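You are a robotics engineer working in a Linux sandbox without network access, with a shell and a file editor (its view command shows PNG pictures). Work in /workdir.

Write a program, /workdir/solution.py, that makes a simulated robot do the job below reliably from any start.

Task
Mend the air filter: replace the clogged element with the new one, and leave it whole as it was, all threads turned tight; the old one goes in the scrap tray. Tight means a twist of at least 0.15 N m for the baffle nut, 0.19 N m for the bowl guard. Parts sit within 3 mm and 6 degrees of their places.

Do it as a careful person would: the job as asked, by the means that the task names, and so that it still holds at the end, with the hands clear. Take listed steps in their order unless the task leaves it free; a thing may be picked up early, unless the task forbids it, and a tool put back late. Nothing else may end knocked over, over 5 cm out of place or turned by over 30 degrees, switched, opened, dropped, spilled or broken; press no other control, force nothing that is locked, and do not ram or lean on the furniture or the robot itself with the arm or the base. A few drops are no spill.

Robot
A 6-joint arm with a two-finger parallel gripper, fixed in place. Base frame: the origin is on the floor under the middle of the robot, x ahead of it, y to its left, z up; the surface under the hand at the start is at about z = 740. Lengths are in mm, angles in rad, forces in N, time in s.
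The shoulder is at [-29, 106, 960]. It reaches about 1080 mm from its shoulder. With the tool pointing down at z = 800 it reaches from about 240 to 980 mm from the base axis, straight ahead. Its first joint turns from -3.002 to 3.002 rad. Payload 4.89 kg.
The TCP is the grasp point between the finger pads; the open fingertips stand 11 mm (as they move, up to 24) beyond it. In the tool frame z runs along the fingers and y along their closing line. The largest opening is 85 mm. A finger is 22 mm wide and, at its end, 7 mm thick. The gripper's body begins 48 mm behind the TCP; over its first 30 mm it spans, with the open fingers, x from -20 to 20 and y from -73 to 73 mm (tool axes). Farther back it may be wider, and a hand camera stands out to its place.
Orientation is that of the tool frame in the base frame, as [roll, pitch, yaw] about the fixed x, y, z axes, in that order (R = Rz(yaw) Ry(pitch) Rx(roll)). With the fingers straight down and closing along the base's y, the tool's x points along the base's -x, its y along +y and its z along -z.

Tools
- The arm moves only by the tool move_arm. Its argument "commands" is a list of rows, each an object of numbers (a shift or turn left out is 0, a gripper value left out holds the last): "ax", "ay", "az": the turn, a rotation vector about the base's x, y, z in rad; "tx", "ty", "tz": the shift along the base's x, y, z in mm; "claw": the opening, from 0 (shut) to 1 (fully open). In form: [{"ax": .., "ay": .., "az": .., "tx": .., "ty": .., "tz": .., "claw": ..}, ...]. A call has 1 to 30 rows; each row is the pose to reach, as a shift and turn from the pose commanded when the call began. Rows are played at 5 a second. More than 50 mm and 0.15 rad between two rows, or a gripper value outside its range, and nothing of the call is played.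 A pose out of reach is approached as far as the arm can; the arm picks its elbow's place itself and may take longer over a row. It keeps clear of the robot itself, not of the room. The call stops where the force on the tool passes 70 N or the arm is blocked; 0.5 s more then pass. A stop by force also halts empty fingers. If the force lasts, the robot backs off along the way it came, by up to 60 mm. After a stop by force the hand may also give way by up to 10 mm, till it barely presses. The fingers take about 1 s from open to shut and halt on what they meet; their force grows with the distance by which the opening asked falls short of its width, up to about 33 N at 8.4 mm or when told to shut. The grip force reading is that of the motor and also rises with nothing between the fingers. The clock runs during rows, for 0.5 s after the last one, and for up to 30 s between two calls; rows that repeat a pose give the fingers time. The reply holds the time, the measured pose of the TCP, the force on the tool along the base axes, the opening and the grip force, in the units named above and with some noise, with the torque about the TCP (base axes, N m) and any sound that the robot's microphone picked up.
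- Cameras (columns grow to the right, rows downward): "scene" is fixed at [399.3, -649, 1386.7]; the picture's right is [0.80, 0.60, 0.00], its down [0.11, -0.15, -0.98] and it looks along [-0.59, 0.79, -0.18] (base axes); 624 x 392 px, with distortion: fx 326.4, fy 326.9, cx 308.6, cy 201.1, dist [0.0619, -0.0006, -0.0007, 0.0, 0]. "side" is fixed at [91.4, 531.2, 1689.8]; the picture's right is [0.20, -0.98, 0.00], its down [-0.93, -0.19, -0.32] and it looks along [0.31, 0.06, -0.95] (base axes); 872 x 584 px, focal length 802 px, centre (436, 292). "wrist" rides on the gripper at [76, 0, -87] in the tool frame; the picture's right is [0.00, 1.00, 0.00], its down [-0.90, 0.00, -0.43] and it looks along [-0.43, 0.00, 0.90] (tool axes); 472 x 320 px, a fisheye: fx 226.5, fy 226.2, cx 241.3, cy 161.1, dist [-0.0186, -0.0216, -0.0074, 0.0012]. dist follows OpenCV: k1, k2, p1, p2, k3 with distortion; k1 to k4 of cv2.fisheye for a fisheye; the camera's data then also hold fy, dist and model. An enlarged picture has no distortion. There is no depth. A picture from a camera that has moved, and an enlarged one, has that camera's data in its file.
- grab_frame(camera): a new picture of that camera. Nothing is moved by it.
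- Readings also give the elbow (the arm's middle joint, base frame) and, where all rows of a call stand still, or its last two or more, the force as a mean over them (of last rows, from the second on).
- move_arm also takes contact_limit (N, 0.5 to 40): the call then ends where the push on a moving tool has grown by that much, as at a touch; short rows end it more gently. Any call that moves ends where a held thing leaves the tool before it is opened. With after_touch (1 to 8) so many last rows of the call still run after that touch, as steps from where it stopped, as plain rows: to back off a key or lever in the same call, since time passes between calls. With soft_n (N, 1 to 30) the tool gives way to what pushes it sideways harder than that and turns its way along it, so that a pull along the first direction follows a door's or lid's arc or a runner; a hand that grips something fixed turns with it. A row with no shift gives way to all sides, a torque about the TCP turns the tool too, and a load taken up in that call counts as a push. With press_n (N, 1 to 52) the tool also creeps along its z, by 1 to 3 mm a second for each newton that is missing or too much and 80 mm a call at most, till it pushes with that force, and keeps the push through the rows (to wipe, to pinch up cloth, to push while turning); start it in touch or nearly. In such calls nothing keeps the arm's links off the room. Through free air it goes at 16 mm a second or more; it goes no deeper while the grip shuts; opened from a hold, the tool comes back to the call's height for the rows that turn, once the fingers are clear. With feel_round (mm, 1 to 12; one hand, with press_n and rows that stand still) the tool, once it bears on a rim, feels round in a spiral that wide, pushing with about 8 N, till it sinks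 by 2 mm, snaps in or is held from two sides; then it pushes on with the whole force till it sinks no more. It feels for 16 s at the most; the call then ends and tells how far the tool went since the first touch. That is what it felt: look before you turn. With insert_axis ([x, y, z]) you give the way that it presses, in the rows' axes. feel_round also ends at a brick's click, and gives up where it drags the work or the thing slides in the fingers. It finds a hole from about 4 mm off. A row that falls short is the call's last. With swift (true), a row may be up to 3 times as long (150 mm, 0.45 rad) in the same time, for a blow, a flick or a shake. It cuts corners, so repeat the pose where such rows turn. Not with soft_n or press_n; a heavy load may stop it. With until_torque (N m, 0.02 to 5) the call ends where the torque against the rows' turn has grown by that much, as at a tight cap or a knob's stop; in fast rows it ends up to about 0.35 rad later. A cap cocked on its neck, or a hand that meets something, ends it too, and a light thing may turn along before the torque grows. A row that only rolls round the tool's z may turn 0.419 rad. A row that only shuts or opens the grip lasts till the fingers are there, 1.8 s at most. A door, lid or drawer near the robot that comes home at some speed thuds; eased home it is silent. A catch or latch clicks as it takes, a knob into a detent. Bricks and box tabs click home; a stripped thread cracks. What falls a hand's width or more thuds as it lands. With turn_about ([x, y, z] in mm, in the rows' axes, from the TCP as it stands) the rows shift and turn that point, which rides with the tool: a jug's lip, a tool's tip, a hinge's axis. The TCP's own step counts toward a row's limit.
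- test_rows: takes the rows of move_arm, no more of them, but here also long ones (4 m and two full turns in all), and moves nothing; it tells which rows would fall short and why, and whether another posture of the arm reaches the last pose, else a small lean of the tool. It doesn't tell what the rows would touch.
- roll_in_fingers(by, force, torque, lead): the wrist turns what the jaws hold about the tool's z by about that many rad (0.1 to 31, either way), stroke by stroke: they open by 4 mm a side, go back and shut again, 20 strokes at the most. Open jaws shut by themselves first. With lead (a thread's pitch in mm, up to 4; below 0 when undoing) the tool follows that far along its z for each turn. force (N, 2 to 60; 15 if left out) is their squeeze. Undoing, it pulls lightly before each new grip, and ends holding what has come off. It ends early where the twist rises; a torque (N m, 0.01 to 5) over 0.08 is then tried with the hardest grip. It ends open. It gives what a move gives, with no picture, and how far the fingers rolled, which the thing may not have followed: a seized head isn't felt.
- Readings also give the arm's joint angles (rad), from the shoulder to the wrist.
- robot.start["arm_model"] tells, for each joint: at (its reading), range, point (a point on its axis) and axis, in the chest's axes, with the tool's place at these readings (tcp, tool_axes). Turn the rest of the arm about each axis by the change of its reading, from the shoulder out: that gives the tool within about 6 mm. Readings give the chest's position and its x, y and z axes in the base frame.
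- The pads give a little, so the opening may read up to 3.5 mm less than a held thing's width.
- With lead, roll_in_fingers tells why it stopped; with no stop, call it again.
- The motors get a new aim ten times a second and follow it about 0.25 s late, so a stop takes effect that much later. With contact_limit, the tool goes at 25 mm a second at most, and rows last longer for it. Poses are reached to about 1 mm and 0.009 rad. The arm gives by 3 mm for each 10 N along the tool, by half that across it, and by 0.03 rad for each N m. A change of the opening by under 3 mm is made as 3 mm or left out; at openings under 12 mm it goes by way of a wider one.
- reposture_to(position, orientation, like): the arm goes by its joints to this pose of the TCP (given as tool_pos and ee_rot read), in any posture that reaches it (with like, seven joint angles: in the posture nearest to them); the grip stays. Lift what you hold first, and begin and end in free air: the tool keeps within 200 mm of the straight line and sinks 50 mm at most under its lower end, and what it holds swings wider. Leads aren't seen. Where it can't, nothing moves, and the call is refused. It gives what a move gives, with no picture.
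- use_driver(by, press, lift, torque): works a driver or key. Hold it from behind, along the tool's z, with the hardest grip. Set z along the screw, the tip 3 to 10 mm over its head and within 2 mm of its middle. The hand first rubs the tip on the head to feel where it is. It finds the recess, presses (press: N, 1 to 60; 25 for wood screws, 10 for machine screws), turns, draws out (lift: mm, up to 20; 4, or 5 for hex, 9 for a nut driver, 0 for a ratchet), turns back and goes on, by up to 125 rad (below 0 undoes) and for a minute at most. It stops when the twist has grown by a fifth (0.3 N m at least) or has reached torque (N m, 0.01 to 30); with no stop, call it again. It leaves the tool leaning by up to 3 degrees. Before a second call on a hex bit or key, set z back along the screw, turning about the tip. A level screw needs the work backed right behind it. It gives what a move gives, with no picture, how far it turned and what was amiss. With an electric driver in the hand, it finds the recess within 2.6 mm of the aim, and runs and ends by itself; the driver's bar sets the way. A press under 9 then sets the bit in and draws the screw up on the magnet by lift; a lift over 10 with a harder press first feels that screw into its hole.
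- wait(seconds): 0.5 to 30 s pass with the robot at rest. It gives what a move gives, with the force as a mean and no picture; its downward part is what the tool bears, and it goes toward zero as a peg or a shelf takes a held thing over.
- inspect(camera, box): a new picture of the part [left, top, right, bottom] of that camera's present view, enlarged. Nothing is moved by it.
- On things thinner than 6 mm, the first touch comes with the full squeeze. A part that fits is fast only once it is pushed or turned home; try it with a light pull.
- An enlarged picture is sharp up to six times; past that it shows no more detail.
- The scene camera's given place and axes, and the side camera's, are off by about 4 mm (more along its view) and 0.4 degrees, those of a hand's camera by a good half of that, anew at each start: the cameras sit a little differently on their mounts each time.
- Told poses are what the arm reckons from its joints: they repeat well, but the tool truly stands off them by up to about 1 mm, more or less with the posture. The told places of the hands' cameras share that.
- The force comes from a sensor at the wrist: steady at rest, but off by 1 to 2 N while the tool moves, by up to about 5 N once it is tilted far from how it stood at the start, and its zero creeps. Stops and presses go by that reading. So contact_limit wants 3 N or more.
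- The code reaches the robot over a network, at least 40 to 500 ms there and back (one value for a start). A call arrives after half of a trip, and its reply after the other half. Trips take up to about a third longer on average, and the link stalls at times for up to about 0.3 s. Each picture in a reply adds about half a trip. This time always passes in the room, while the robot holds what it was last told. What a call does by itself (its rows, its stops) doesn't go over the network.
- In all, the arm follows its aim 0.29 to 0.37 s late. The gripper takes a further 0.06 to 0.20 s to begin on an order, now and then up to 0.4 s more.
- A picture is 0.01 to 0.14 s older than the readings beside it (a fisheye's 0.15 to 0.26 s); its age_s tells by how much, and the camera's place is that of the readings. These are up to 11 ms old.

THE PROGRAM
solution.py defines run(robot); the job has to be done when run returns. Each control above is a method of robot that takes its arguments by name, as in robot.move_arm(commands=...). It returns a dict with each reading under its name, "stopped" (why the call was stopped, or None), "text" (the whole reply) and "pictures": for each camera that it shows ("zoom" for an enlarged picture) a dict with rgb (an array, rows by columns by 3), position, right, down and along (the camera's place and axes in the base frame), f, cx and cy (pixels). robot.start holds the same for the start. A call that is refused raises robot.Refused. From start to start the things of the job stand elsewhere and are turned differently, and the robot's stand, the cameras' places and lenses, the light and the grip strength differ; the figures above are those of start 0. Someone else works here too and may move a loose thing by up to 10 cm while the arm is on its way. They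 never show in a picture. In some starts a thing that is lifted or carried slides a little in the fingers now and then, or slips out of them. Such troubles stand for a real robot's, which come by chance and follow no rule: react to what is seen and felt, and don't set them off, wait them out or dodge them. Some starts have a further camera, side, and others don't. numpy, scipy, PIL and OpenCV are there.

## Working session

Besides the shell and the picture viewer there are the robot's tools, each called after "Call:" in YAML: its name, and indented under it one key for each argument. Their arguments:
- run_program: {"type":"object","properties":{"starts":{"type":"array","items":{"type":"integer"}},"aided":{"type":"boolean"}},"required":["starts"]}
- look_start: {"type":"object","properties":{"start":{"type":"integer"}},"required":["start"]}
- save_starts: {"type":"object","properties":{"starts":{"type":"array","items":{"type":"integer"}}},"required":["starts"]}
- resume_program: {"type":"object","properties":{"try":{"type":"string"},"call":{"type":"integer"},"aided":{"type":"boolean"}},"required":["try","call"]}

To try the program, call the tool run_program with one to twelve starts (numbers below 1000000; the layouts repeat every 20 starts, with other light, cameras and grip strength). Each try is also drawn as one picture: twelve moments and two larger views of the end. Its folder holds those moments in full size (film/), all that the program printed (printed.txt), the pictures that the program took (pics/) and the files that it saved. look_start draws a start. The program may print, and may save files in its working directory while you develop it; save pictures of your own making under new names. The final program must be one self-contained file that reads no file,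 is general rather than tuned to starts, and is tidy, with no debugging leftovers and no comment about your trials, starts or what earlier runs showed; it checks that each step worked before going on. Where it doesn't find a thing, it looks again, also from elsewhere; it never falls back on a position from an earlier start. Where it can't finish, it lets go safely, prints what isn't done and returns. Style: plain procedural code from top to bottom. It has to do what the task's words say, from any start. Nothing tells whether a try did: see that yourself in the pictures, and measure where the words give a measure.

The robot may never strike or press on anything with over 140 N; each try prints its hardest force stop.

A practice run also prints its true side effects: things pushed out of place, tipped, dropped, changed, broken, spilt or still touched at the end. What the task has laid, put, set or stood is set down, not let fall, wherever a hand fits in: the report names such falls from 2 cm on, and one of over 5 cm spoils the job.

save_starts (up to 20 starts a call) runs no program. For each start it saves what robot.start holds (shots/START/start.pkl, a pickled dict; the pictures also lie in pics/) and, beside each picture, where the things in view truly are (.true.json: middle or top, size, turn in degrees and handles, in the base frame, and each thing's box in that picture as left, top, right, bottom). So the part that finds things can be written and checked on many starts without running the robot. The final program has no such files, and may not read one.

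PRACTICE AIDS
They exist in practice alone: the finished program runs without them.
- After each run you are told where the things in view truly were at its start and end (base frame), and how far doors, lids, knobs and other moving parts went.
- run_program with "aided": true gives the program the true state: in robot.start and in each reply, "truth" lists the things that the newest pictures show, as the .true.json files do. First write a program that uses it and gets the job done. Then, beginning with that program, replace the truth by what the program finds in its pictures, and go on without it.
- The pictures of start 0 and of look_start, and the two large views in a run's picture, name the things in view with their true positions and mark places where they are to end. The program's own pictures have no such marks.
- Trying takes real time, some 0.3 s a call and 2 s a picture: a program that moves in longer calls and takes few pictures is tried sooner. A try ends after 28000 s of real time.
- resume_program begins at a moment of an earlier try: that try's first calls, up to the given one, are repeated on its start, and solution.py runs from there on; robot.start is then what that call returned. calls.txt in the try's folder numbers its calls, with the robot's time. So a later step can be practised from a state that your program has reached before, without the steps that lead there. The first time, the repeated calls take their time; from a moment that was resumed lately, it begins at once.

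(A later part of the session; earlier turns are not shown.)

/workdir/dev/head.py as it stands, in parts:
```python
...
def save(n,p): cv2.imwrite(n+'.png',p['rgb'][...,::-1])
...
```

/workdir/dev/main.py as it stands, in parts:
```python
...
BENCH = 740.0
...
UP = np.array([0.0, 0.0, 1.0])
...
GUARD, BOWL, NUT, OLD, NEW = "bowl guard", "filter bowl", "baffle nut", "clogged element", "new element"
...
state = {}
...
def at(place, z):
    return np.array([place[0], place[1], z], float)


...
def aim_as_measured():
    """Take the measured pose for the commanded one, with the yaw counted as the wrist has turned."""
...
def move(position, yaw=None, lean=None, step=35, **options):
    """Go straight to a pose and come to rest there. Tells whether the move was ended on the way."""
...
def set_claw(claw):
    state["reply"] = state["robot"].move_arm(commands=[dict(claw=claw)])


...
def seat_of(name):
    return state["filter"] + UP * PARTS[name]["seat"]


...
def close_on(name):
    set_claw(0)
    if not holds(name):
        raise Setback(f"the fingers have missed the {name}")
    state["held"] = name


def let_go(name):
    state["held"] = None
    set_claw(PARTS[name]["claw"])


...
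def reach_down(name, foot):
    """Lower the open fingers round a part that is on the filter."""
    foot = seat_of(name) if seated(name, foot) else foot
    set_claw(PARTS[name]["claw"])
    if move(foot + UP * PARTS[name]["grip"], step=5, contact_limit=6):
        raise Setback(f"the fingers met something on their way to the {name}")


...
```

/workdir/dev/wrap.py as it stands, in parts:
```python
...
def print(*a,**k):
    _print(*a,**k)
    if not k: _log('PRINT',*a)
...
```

```bash
cd /workdir && cat > dev/probe6.py <<'EOF'


def run(robot):
    def truth(name):
        return [t for t in robot.grab_frame(camera="wrist")["truth"] if t["name"] == name][0]
    state.update({"robot": robot, "reply": robot.wait(seconds=.5), "base": np.array([-29., 106.]), "held": None, "places": {}})
    aim_as_measured()
    t = truth(NUT)
    state["filter"] = at(t["centre"], BENCH)
    print("nut", t["centre"], t["yaw"])
    set_claw(.55)
    move(seat_of(NUT) + UP * 76)
    reach_down(NUT, seat_of(NUT))
    rest = robot.wait(seconds=1)["wrist_torque"][2]
    close_on(NUT)
    for way, n in ((1, 12), (-1, 20)):
        out = []
        for k in range(n):
            state["reply"] = robot.move_arm(commands=[dict(az=way * .07)])
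            out.append((truth(NUT)["yaw"], round(state["reply"]["wrist_torque"][2] - rest, 2)))
        print("undoing" if way > 0 else "tightening", out)
    let_go(NUT)
    print(truth(NUT)["yaw"])
EOF
cat dev/main.py dev/probe6.py > solution.py
```

```text
(no output)
```

Call:
resume_program:
  try: "031_start214"
  call: 140
  aided: true

```text
start 214: the program ran to its end; ended at 750 s after 74 calls; force stops 0; side effects: none; picture: runs/040_start214/film.png
truly, at the start (base frame, mm): swirl ring middle [357.0, 780.0, 788.0], turned -90.0 degrees; new element middle [252.0, 755.0, 757.0], turned -133.0 degrees; filter bowl middle [357.0, 780.0, 822.0], turned -90.0 degrees; bowl guard middle [357.0, 780.0, 817.0], turned -90.0 degrees; clogged element middle [357.0, 780.0, 809.0], turned -90.0 degrees; filter scrap top [342.0, 633.0, 744.0], turned -74.0 degrees
truly, at the end (base frame, mm): swirl ring middle [357.0, 780.0, 788.0], turned -90.0 degrees; new element middle [357.0, 779.0, 809.0], turned -135.0 degrees; filter bowl middle [173.0, 789.0, 778.0], turned -78.0 degrees; baffle nut middle [357.0, 780.0, 834.0], turned -100.0 degrees; bowl guard middle [206.0, 680.0, 779.0], turned -80.0 degrees; clogged element middle [343.0, 632.0, 761.0], turned -92.0 degrees; filter scrap top [342.0, 633.0, 744.0], turned -74.0 degrees; scrap tray middle [342.0, 633.0, 755.0], turned -74.0 degrees; air filter leaflet middle [580.0, 771.0, 873.0], turned -86.0 degrees; solenoid coil middle [377.0, 1063.0, 754.0], turned -90.0 degrees; solenoid coil middle [452.0, 1063.0, 754.0], turned -90.0 degrees; solenoid coil middle [492.0, 1153.0, 754.0], turned -90.0 degrees; silencer middle [582.0, 1158.0, 769.0], turned -90.0 degrees
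nut [357.0, 780.0, 834.0] -93.0
undoing [(-90.0, -0.26), (-86.0, -0.2), (-82.0, -0.15), (-77.0, -0.12), (-73.0, -0.1), (-69.0, -0.08), (-65.0, -0.07), (-61.0, -0.04), (-57.0, -0.04), (-52.0, -0.03), (-48.0, -0.04), (-44.0, -0.04)]
tightening [(-46.0, 0.02), (-50.0, 0.04), (-54.0, 0.05), (-58.0, 0.03), (-62.0, 0.06), (-66.0, 0.08), (-70.0, 0.09), (-73.0, 0.11), (-77.0, 0.14), (-81.0, 0.17), (-84.0, 0.2), (-88.0, 0.21), (-91.0, 0.23), (-94.0, 0.35), (-97.0, 0.42), (-100.0, 0.37), (-100.0, 0.3), (-100.0, 0.27), (-100.0, 0.26), (-100.0, 0.23)]
-100.0
```

Call:
resume_program:
  try: "030_start200"
  call: 155
  aided: true

```text
start 200: the program ran to its end; ended at 781 s after 74 calls; force stops 0; side effects: none; picture: runs/041_start200/film.png
truly, at the start (base frame, mm): swirl ring middle [357.0, 680.0, 788.0], turned -90.0 degrees; new element middle [506.0, 685.0, 757.0], turned 58.0 degrees; filter bowl middle [357.0, 680.0, 822.0], turned -90.0 degrees; baffle nut middle [357.0, 680.0, 834.0], turned -90.0 degrees; bowl guard middle [357.0, 680.0, 817.0], turned -90.0 degrees; clogged element middle [357.0, 680.0, 809.0], turned -90.0 degrees; filter scrap top [370.0, 546.0, 744.0], turned -105.0 degrees; blue cloth middle [483.0, 109.0, 762.0], its own corners [[404.0, 168.0, 756.0], [462.0, 105.0, 741.0], [422.0, 50.0, 760.0], [570.0, 173.0, 741.0]], 26% lying open; sealant stick middle [455.0, -105.0, 774.0], turned -82.0 degrees; oil bottle middle [530.0, -140.0, 787.0], turned -82.0 degrees
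truly, at the end (base frame, mm): swirl ring middle [357.0, 680.0, 788.0], turned -90.0 degrees; new element middle [357.0, 680.0, 809.0], turned 82.0 degrees; filter bowl middle [276.0, 778.0, 778.0], turned -80.0 degrees; baffle nut middle [357.0, 680.0, 834.0], turned -108.0 degrees; bowl guard middle [255.0, 683.0, 779.0], turned -81.0 degrees; clogged element middle [371.0, 546.0, 761.0], turned -97.0 degrees; filter scrap top [370.0, 546.0, 744.0], turned -105.0 degrees; scrap tray middle [370.0, 546.0, 755.0], turned -105.0 degrees; air filter leaflet middle [653.0, 685.0, 873.0], turned -86.0 degrees; solenoid coil middle [377.0, 963.0, 754.0], turned -90.0 degrees; solenoid coil middle [452.0, 963.0, 754.0], turned -90.0 degrees; solenoid coil middle [492.0, 1053.0, 754.0], turned -90.0 degrees; silencer middle [582.0, 1058.0, 769.0], turned -90.0 degrees
nut [357.0, 680.0, 834.0] -102.0
undoing [(-98.0, -0.22), (-94.0, -0.2), (-90.0, -0.17), (-86.0, -0.1), (-82.0, -0.09), (-77.0, -0.08), (-74.0, -0.05), (-70.0, -0.04), (-65.0, -0.04), (-61.0, -0.03), (-57.0, -0.04), (-53.0, -0.03)]
tightening [(-57.0, 0.03), (-61.0, 0.0), (-65.0, 0.0), (-69.0, 0.03), (-73.0, 0.02), (-77.0, 0.02), (-78.0, 0.03), (-78.0, -0.01), (-81.0, 0.06), (-85.0, 0.11), (-88.0, 0.12), (-92.0, 0.16), (-95.0, 0.19), (-98.0, 0.25), (-102.0, 0.27), (-105.0, 0.33), (-108.0, 0.4), (-108.0, 0.32), (-108.0, 0.32), (-108.0, 0.28)]
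-108.0
```

```bash
cd /workdir && cp dev/main.py solution.py && cmp solution.py runs/030_start200/solution.py && cmp solution.py runs/031_start219/solution.py && echo identical && python3 - <<'EOF'
from PIL import Image, ImageDraw
import glob,os
fs=sorted(glob.glob('runs/031_start215/pics/*.png'))
fs=[f for f in fs if 56<=int(os.path.basename(f)[:3])<=110][:12]
W,H=330,250
im=Image.new('RGB',(W*4,H*3))
for i,f in enumerate(fs):
    p=Image.open(f).convert('RGB'); p.thumbnail((W,H)); im.paste(p,(i%4*W,i//4*H)); ImageDraw.Draw(im).text((i%4*W+3,i//4*H+3),os.path.basename(f),fill='yellow')
im.save('dev/slip215.png')
EOF
```

```text
identical
```

View /workdir/dev/slip215.png

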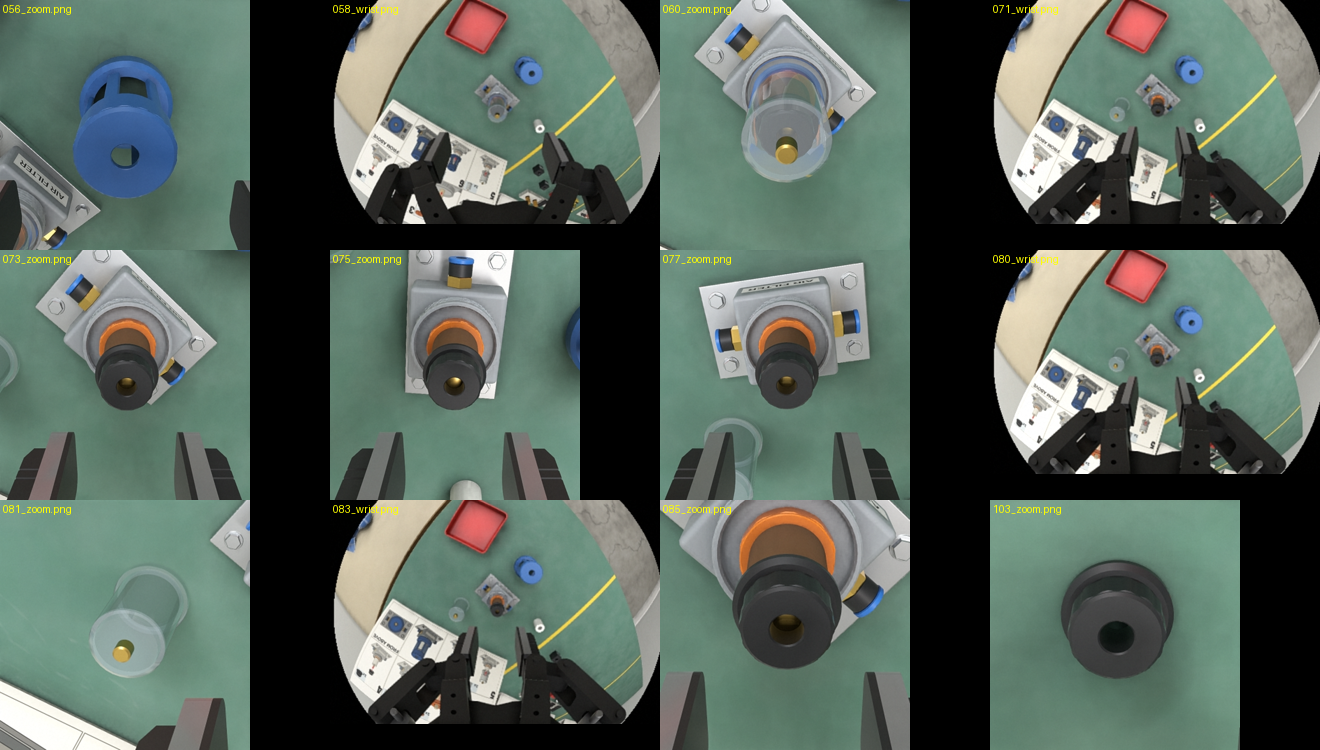

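Call:
run_program:
  starts: [73102,48215,90317,15603,62208,33419,87012,51904,24618,69513,40709,11801]

```text
start 73102: the program ran to its end; ended at 911 s after 188 calls; force stops 0; side effects: none; picture: runs/042_start73102/film.png
truly, at the start (base frame, mm): new element middle [274.0, 762.0, 757.0], turned -89.0 degrees; filter bowl middle [357.0, 780.0, 822.0], turned -90.0 degrees; bowl guard middle [357.0, 780.0, 817.0], turned -90.0 degrees; clogged element middle [357.0, 780.0, 809.0], turned -90.0 degrees; filter scrap top [297.0, 653.0, 744.0], turned -115.0 degrees; blue cloth middle [483.0, 209.0, 762.0], its own corners [[404.0, 268.0, 756.0], [462.0, 205.0, 741.0], [422.0, 150.0, 760.0], [570.0, 273.0, 741.0]], 26% lying open; sealant stick middle [455.0, -5.0, 774.0], turned -82.0 degrees; oil bottle middle [530.0, -40.0, 787.0], turned -82.0 degrees; seal jar middle [375.0, -40.0, 768.0], turned -82.0 degrees
truly, at the end (base frame, mm): swirl ring middle [357.0, 780.0, 788.0], turned -90.0 degrees; new element middle [357.0, 780.0, 809.0], turned -89.0 degrees; filter bowl middle [357.0, 780.0, 822.0], turned -90.0 degrees; baffle nut middle [357.0, 780.0, 834.0], turned -104.0 degrees; bowl guard middle [357.0, 780.0, 817.0], turned -90.0 degrees; clogged element middle [298.0, 653.0, 761.0], turned -88.0 degrees; filter scrap top [297.0, 653.0, 744.0], turned -115.0 degrees; scrap tray middle [297.0, 653.0, 755.0], turned -115.0 degrees; air filter leaflet middle [646.0, 823.0, 873.0], turned -77.0 degrees; solenoid coil middle [377.0, 1063.0, 754.0], turned -90.0 degrees; solenoid coil middle [452.0, 1063.0, 754.0], turned -90.0 degrees; solenoid coil middle [492.0, 1153.0, 754.0], turned -90.0 degrees
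The filter is mended.

start 48215: the program ran to its end; ended at 879 s after 184 calls; force stops 0; side effects: none; picture: runs/042_start48215/film.png
truly, at the start (base frame, mm): new element middle [719.0, -538.0, 757.0], turned -174.0 degrees; filter bowl middle [580.0, -557.0, 822.0], turned 180.0 degrees; bowl guard middle [580.0, -557.0, 817.0], turned 180.0 degrees; clogged element middle [580.0, -557.0, 809.0], turned -180.0 degrees; filter scrap top [419.0, -457.0, 744.0], turned -168.0 degrees; scrap tray middle [419.0, -457.0, 755.0], turned -168.0 degrees
truly, at the end (base frame, mm): swirl ring middle [580.0, -557.0, 788.0], turned -180.0 degrees; new element middle [580.0, -557.0, 809.0], turned 178.0 degrees; filter bowl middle [581.0, -557.0, 822.0], turned -180.0 degrees; baffle nut middle [580.0, -557.0, 834.0], turned 167.0 degrees; bowl guard middle [580.0, -557.0, 817.0], turned -176.0 degrees; clogged element middle [418.0, -457.0, 761.0], turned 175.0 degrees; filter scrap top [419.0, -457.0, 744.0], turned -168.0 degrees; scrap tray middle [419.0, -457.0, 755.0], turned -168.0 degrees; air filter leaflet middle [568.0, -832.0, 873.0], turned -169.0 degrees; solenoid coil middle [863.0, -577.0, 754.0], turned -180.0 degrees; solenoid coil middle [863.0, -652.0, 754.0], turned -180.0 degrees; solenoid coil middle [953.0, -692.0, 754.0], turned -180.0 degrees
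The filter is mended.

start 90317: the program ran to its end; ended at 902 s after 204 calls; force stops 0; side effects: none; picture: runs/042_start90317/film.png
truly, at the start (base frame, mm): swirl ring middle [407.0, 730.0, 788.0], turned -90.0 degrees; new element middle [383.0, 896.0, 757.0], turned -153.0 degrees; filter bowl middle [407.0, 730.0, 822.0], turned -90.0 degrees; bowl guard middle [407.0, 730.0, 817.0], turned -90.0 degrees; clogged element middle [407.0, 730.0, 809.0], turned -90.0 degrees; filter scrap top [292.0, 651.0, 744.0], turned -100.0 degrees; blue cloth middle [533.0, 159.0, 762.0], its own corners [[454.0, 218.0, 756.0], [512.0, 155.0, 741.0], [472.0, 100.0, 760.0], [620.0, 223.0, 741.0]], 26% lying open; sealant stick middle [505.0, -55.0, 774.0], turned -82.0 degrees; seal jar middle [425.0, -90.0, 768.0], turned -82.0 degrees; grease tin middle [335.0, -90.0, 761.0], turned -82.0 degrees
truly, at the end (base frame, mm): swirl ring middle [407.0, 730.0, 788.0], turned -91.0 degrees; new element middle [407.0, 730.0, 809.0], turned -158.0 degrees; filter bowl middle [407.0, 731.0, 822.0], turned -89.0 degrees; baffle nut middle [407.0, 730.0, 834.0], turned -107.0 degrees; bowl guard middle [407.0, 730.0, 817.0], turned -86.0 degrees; clogged element middle [292.0, 651.0, 761.0], turned -85.0 degrees; filter scrap top [292.0, 651.0, 744.0], turned -100.0 degrees; scrap tray middle [292.0, 651.0, 755.0], turned -100.0 degrees; air filter leaflet middle [621.0, 763.0, 873.0], turned -94.0 degrees; solenoid coil middle [427.0, 1013.0, 754.0], turned -90.0 degrees; solenoid coil middle [502.0, 1013.0, 754.0], turned -90.0 degrees; solenoid coil middle [542.0, 1103.0, 754.0], turned -90.0 degrees
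The filter is mended.

start 15603: the program ran to its end; ended at 850 s after 187 calls; force stops 0; side effects: none; picture: runs/042_start15603/film.png
truly, at the start (base frame, mm): swirl ring middle [630.0, -407.0, 788.0], turned -180.0 degrees; new element middle [781.0, -400.0, 757.0], turned -106.0 degrees; filter bowl middle [630.0, -407.0, 822.0], turned 180.0 degrees; bowl guard middle [630.0, -407.0, 817.0], turned 180.0 degrees; clogged element middle [630.0, -407.0, 809.0], turned -180.0 degrees; filter scrap top [459.0, -414.0, 744.0], turned 162.0 degrees; scrap tray middle [459.0, -414.0, 755.0], turned 162.0 degrees
truly, at the end (base frame, mm): swirl ring middle [630.0, -407.0, 788.0], turned -180.0 degrees; new element middle [630.0, -406.0, 809.0], turned -112.0 degrees; filter bowl middle [630.0, -406.0, 822.0], turned 180.0 degrees; baffle nut middle [630.0, -407.0, 834.0], turned 154.0 degrees; bowl guard middle [630.0, -407.0, 817.0], turned -178.0 degrees; clogged element middle [459.0, -413.0, 761.0], turned 169.0 degrees; filter scrap top [459.0, -414.0, 744.0], turned 162.0 degrees; scrap tray middle [459.0, -414.0, 755.0], turned 162.0 degrees; air filter leaflet middle [640.0, -673.0, 873.0], turned -174.0 degrees; solenoid coil middle [913.0, -427.0, 754.0], turned -180.0 degrees; solenoid coil middle [913.0, -502.0, 754.0], turned -180.0 degrees; solenoid coil middle [1003.0, -542.0, 754.0], turned -180.0 degrees
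The filter is mended.

start 62208: the program ran to its end; ended at 940 s after 199 calls; force stops 0; side effects: none; picture: runs/042_start62208/film.png
truly, at the start (base frame, mm): swirl ring middle [407.0, 730.0, 788.0], turned -90.0 degrees; new element middle [462.0, 840.0, 757.0], turned 110.0 degrees; filter bowl middle [407.0, 730.0, 822.0], turned -90.0 degrees; bowl guard middle [407.0, 730.0, 817.0], turned -90.0 degrees; clogged element middle [407.0, 730.0, 809.0], turned -90.0 degrees; filter scrap top [345.0, 594.0, 744.0], turned -79.0 degrees; blue cloth middle [533.0, 159.0, 762.0], its own corners [[454.0, 218.0, 756.0], [512.0, 155.0, 741.0], [472.0, 100.0, 760.0], [620.0, 223.0, 741.0]], 26% lying open; scrap tray middle [345.0, 594.0, 755.0], turned -79.0 degrees
truly, at the end (base frame, mm): swirl ring middle [407.0, 730.0, 788.0], turned -90.0 degrees; new element middle [407.0, 730.0, 809.0], turned 109.0 degrees; filter bowl middle [407.0, 730.0, 822.0], turned -90.0 degrees; baffle nut middle [407.0, 730.0, 834.0], turned -108.0 degrees; bowl guard middle [407.0, 730.0, 817.0], turned -85.0 degrees; clogged element middle [345.0, 594.0, 761.0], turned -93.0 degrees; filter scrap top [345.0, 594.0, 744.0], turned -79.0 degrees; scrap tray middle [345.0, 594.0, 755.0], turned -79.0 degrees; air filter leaflet middle [656.0, 725.0, 873.0], turned -81.0 degrees; solenoid coil middle [427.0, 1013.0, 754.0], turned -90.0 degrees; solenoid coil middle [502.0, 1013.0, 754.0], turned -90.0 degrees; solenoid coil middle [542.0, 1103.0, 754.0], turned -90.0 degrees
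The filter is mended.

start 33419: the program ran to its end; ended at 889 s after 184 calls; force stops 0; side effects: none; picture: runs/042_start33419/film.png
truly, at the start (base frame, mm): new element middle [366.0, 602.0, 757.0], turned 56.0 degrees; filter bowl middle [357.0, 730.0, 822.0], turned -90.0 degrees; bowl guard middle [357.0, 730.0, 817.0], turned -90.0 degrees; clogged element middle [357.0, 730.0, 809.0], turned -90.0 degrees; filter scrap top [234.0, 616.0, 744.0], turned -96.0 degrees; scrap tray middle [234.0, 616.0, 755.0], turned -96.0 degrees
truly, at the end (base frame, mm): swirl ring middle [357.0, 730.0, 788.0], turned -90.0 degrees; new element middle [357.0, 730.0, 809.0], turned 61.0 degrees; filter bowl middle [357.0, 730.0, 822.0], turned -88.0 degrees; baffle nut middle [357.0, 730.0, 834.0], turned -106.0 degrees; bowl guard middle [357.0, 730.0, 817.0], turned -87.0 degrees; clogged element middle [235.0, 616.0, 761.0], turned -84.0 degrees; filter scrap top [234.0, 616.0, 744.0], turned -96.0 degrees; scrap tray middle [234.0, 616.0, 755.0], turned -96.0 degrees; air filter leaflet middle [631.0, 768.0, 873.0], turned -75.0 degrees; solenoid coil middle [377.0, 1013.0, 754.0], turned -90.0 degrees; solenoid coil middle [452.0, 1013.0, 754.0], turned -90.0 degrees; solenoid coil middle [492.0, 1103.0, 754.0], turned -90.0 degrees
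The filter is mended.

start 87012: the program ran to its end; ended at 945 s after 181 calls; force stops 0; side effects: none; picture: runs/042_start87012/film.png
truly, at the start (base frame, mm): swirl ring middle [357.0, 780.0, 788.0], turned -90.0 degrees; new element middle [229.0, 840.0, 757.0], turned 115.0 degrees; filter bowl middle [357.0, 780.0, 822.0], turned -90.0 degrees; bowl guard middle [357.0, 780.0, 817.0], turned -90.0 degrees; clogged element middle [357.0, 780.0, 809.0], turned -90.0 degrees; filter scrap top [325.0, 604.0, 744.0], turned -95.0 degrees; scrap tray middle [325.0, 604.0, 755.0], turned -95.0 degrees; air filter leaflet middle [606.0, 784.0, 873.0], turned -84.0 degrees
truly, at the end (base frame, mm): swirl ring middle [357.0, 780.0, 788.0], turned -90.0 degrees; new element middle [357.0, 780.0, 809.0], turned 105.0 degrees; filter bowl middle [357.0, 780.0, 822.0], turned -90.0 degrees; baffle nut middle [357.0, 780.0, 834.0], turned -104.0 degrees; bowl guard middle [357.0, 780.0, 817.0], turned -88.0 degrees; clogged element middle [326.0, 603.0, 761.0], turned -92.0 degrees; filter scrap top [325.0, 604.0, 744.0], turned -95.0 degrees; scrap tray middle [325.0, 604.0, 755.0], turned -95.0 degrees; air filter leaflet middle [606.0, 784.0, 873.0], turned -84.0 degrees; solenoid coil middle [377.0, 1063.0, 754.0], turned -90.0 degrees; solenoid coil middle [452.0, 1063.0, 754.0], turned -90.0 degrees; solenoid coil middle [492.0, 1153.0, 754.0], turned -90.0 degrees
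The filter is mended.

start 51904: the program ran to its end; ended at 910 s after 181 calls; force stops 0; side effects: none; picture: runs/042_start51904/film.png
truly, at the start (base frame, mm): new element middle [486.0, 753.0, 757.0], turned 125.0 degrees; filter bowl middle [407.0, 730.0, 822.0], turned -90.0 degrees; bowl guard middle [407.0, 730.0, 817.0], turned -90.0 degrees; clogged element middle [407.0, 730.0, 809.0], turned -90.0 degrees; filter scrap top [438.0, 596.0, 744.0], turned -77.0 degrees; scrap tray middle [438.0, 596.0, 755.0], turned -77.0 degrees
truly, at the end (base frame, mm): swirl ring middle [407.0, 730.0, 788.0], turned -90.0 degrees; new element middle [407.0, 730.0, 809.0], turned 157.0 degrees; filter bowl middle [407.0, 730.0, 822.0], turned -90.0 degrees; baffle nut middle [407.0, 730.0, 834.0], turned -110.0 degrees; bowl guard middle [407.0, 730.0, 817.0], turned -85.0 degrees; clogged element middle [438.0, 595.0, 761.0], turned -97.0 degrees; filter scrap top [438.0, 596.0, 744.0], turned -77.0 degrees; scrap tray middle [438.0, 596.0, 755.0], turned -77.0 degrees; air filter leaflet middle [701.0, 725.0, 873.0], turned -87.0 degrees; solenoid coil middle [427.0, 1013.0, 754.0], turned -90.0 degrees; solenoid coil middle [502.0, 1013.0, 754.0], turned -90.0 degrees; solenoid coil middle [542.0, 1103.0, 754.0], turned -90.0 degrees
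The filter is mended.

start 24618: the program ran to its end; ended at 886 s after 181 calls; force stops 0; side effects: none; picture: runs/042_start24618/film.png
truly, at the start (base frame, mm): swirl ring middle [357.0, 780.0, 788.0], turned -90.0 degrees; new element middle [215.0, 796.0, 757.0], turned -164.0 degrees; filter bowl middle [357.0, 780.0, 822.0], turned -90.0 degrees; bowl guard middle [357.0, 780.0, 817.0], turned -90.0 degrees; clogged element middle [357.0, 780.0, 809.0], turned -90.0 degrees; filter scrap top [361.0, 616.0, 744.0], turned -90.0 degrees
truly, at the end (base frame, mm): swirl ring middle [357.0, 780.0, 788.0], turned -90.0 degrees; new element middle [357.0, 780.0, 809.0], turned -175.0 degrees; filter bowl middle [357.0, 780.0, 822.0], turned -90.0 degrees; baffle nut middle [357.0, 780.0, 834.0], turned -106.0 degrees; bowl guard middle [357.0, 780.0, 817.0], turned -90.0 degrees; clogged element middle [360.0, 615.0, 761.0], turned -95.0 degrees; filter scrap top [361.0, 616.0, 744.0], turned -90.0 degrees; scrap tray middle [361.0, 616.0, 755.0], turned -90.0 degrees; air filter leaflet middle [653.0, 768.0, 873.0], turned -100.0 degrees; solenoid coil middle [377.0, 1063.0, 754.0], turned -90.0 degrees; solenoid coil middle [452.0, 1063.0, 754.0], turned -90.0 degrees; solenoid coil middle [492.0, 1153.0, 754.0], turned -90.0 degrees
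The filter is mended.

start 69513: the program ran to its end; ended at 887 s after 183 calls; force stops 0; side effects: none; picture: runs/042_start69513/film.png
truly, at the start (base frame, mm): swirl ring middle [357.0, 680.0, 788.0], turned -90.0 degrees; new element middle [224.0, 788.0, 757.0], turned -85.0 degrees; filter bowl middle [357.0, 680.0, 822.0], turned -90.0 degrees; bowl guard middle [357.0, 680.0, 817.0], turned -90.0 degrees; clogged element middle [357.0, 680.0, 809.0], turned -90.0 degrees; filter scrap top [309.0, 543.0, 744.0], turned -90.0 degrees
truly, at the end (base frame, mm): swirl ring middle [357.0, 680.0, 788.0], turned -90.0 degrees; new element middle [356.0, 680.0, 809.0], turned -91.0 degrees; filter bowl middle [357.0, 680.0, 822.0], turned -90.0 degrees; baffle nut middle [357.0, 680.0, 834.0], turned -107.0 degrees; bowl guard middle [357.0, 680.0, 817.0], turned -86.0 degrees; clogged element middle [309.0, 544.0, 761.0], turned -92.0 degrees; filter scrap top [309.0, 543.0, 744.0], turned -90.0 degrees; scrap tray middle [309.0, 543.0, 755.0], turned -90.0 degrees; air filter leaflet middle [575.0, 712.0, 873.0], turned -90.0 degrees; solenoid coil middle [377.0, 963.0, 754.0], turned -90.0 degrees; solenoid coil middle [452.0, 963.0, 754.0], turned -90.0 degrees; solenoid coil middle [492.0, 1053.0, 754.0], turned -90.0 degrees
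The filter is mended.

start 40709: the program ran to its end; ended at 869 s after 183 calls; force stops 0; side effects: none; picture: runs/042_start40709/film.png
truly, at the start (base frame, mm): swirl ring middle [357.0, 780.0, 788.0], turned -90.0 degrees; new element middle [433.0, 730.0, 757.0], turned 110.0 degrees; filter bowl middle [357.0, 780.0, 822.0], turned -90.0 degrees; bowl guard middle [357.0, 780.0, 817.0], turned -90.0 degrees; filter scrap top [385.0, 603.0, 744.0], turned -87.0 degrees
truly, at the end (base frame, mm): swirl ring middle [357.0, 780.0, 788.0], turned -90.0 degrees; new element middle [357.0, 780.0, 809.0], turned 159.0 degrees; filter bowl middle [357.0, 781.0, 822.0], turned -89.0 degrees; baffle nut middle [357.0, 780.0, 834.0], turned -107.0 degrees; bowl guard middle [357.0, 780.0, 817.0], turned -85.0 degrees; clogged element middle [385.0, 602.0, 761.0], turned -97.0 degrees; filter scrap top [385.0, 603.0, 744.0], turned -87.0 degrees; scrap tray middle [385.0, 603.0, 755.0], turned -87.0 degrees; air filter leaflet middle [631.0, 774.0, 873.0], turned -86.0 degrees; solenoid coil middle [377.0, 1063.0, 754.0], turned -90.0 degrees; solenoid coil middle [452.0, 1063.0, 754.0], turned -90.0 degrees; solenoid coil middle [492.0, 1153.0, 754.0], turned -90.0 degrees
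The filter is mended.

start 11801: the program ran to its end; ended at 903 s after 182 calls; force stops 0; side effects: none; picture: runs/042_start11801/film.png
truly, at the start (base frame, mm): swirl ring middle [357.0, 730.0, 788.0], turned -90.0 degrees; new element middle [428.0, 658.0, 757.0], turned -64.0 degrees; filter bowl middle [357.0, 730.0, 822.0], turned -90.0 degrees; bowl guard middle [357.0, 730.0, 817.0], turned -90.0 degrees; clogged element middle [357.0, 730.0, 809.0], turned -90.0 degrees; filter scrap top [284.0, 591.0, 744.0], turned -115.0 degrees; scrap tray middle [284.0, 591.0, 755.0], turned -115.0 degrees; blue cloth middle [483.0, 159.0, 762.0], its own corners [[404.0, 218.0, 756.0], [462.0, 155.0, 741.0], [422.0, 100.0, 760.0], [570.0, 223.0, 741.0]], 26% lying open
truly, at the end (base frame, mm): swirl ring middle [357.0, 730.0, 788.0], turned -90.0 degrees; new element middle [357.0, 730.0, 809.0], turned -13.0 degrees; filter bowl middle [357.0, 731.0, 822.0], turned -90.0 degrees; baffle nut middle [357.0, 730.0, 834.0], turned -93.0 degrees; bowl guard middle [357.0, 730.0, 817.0], turned -86.0 degrees; clogged element middle [285.0, 591.0, 761.0], turned -89.0 degrees; filter scrap top [284.0, 591.0, 744.0], turned -115.0 degrees; scrap tray middle [284.0, 591.0, 755.0], turned -115.0 degrees; air filter leaflet middle [617.0, 742.0, 873.0], turned -105.0 degrees; solenoid coil middle [377.0, 1013.0, 754.0], turned -90.0 degrees; solenoid coil middle [452.0, 1013.0, 754.0], turned -90.0 degrees; solenoid coil middle [492.0, 1103.0, 754.0], turned -90.0 degrees
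The filter is mended.
```

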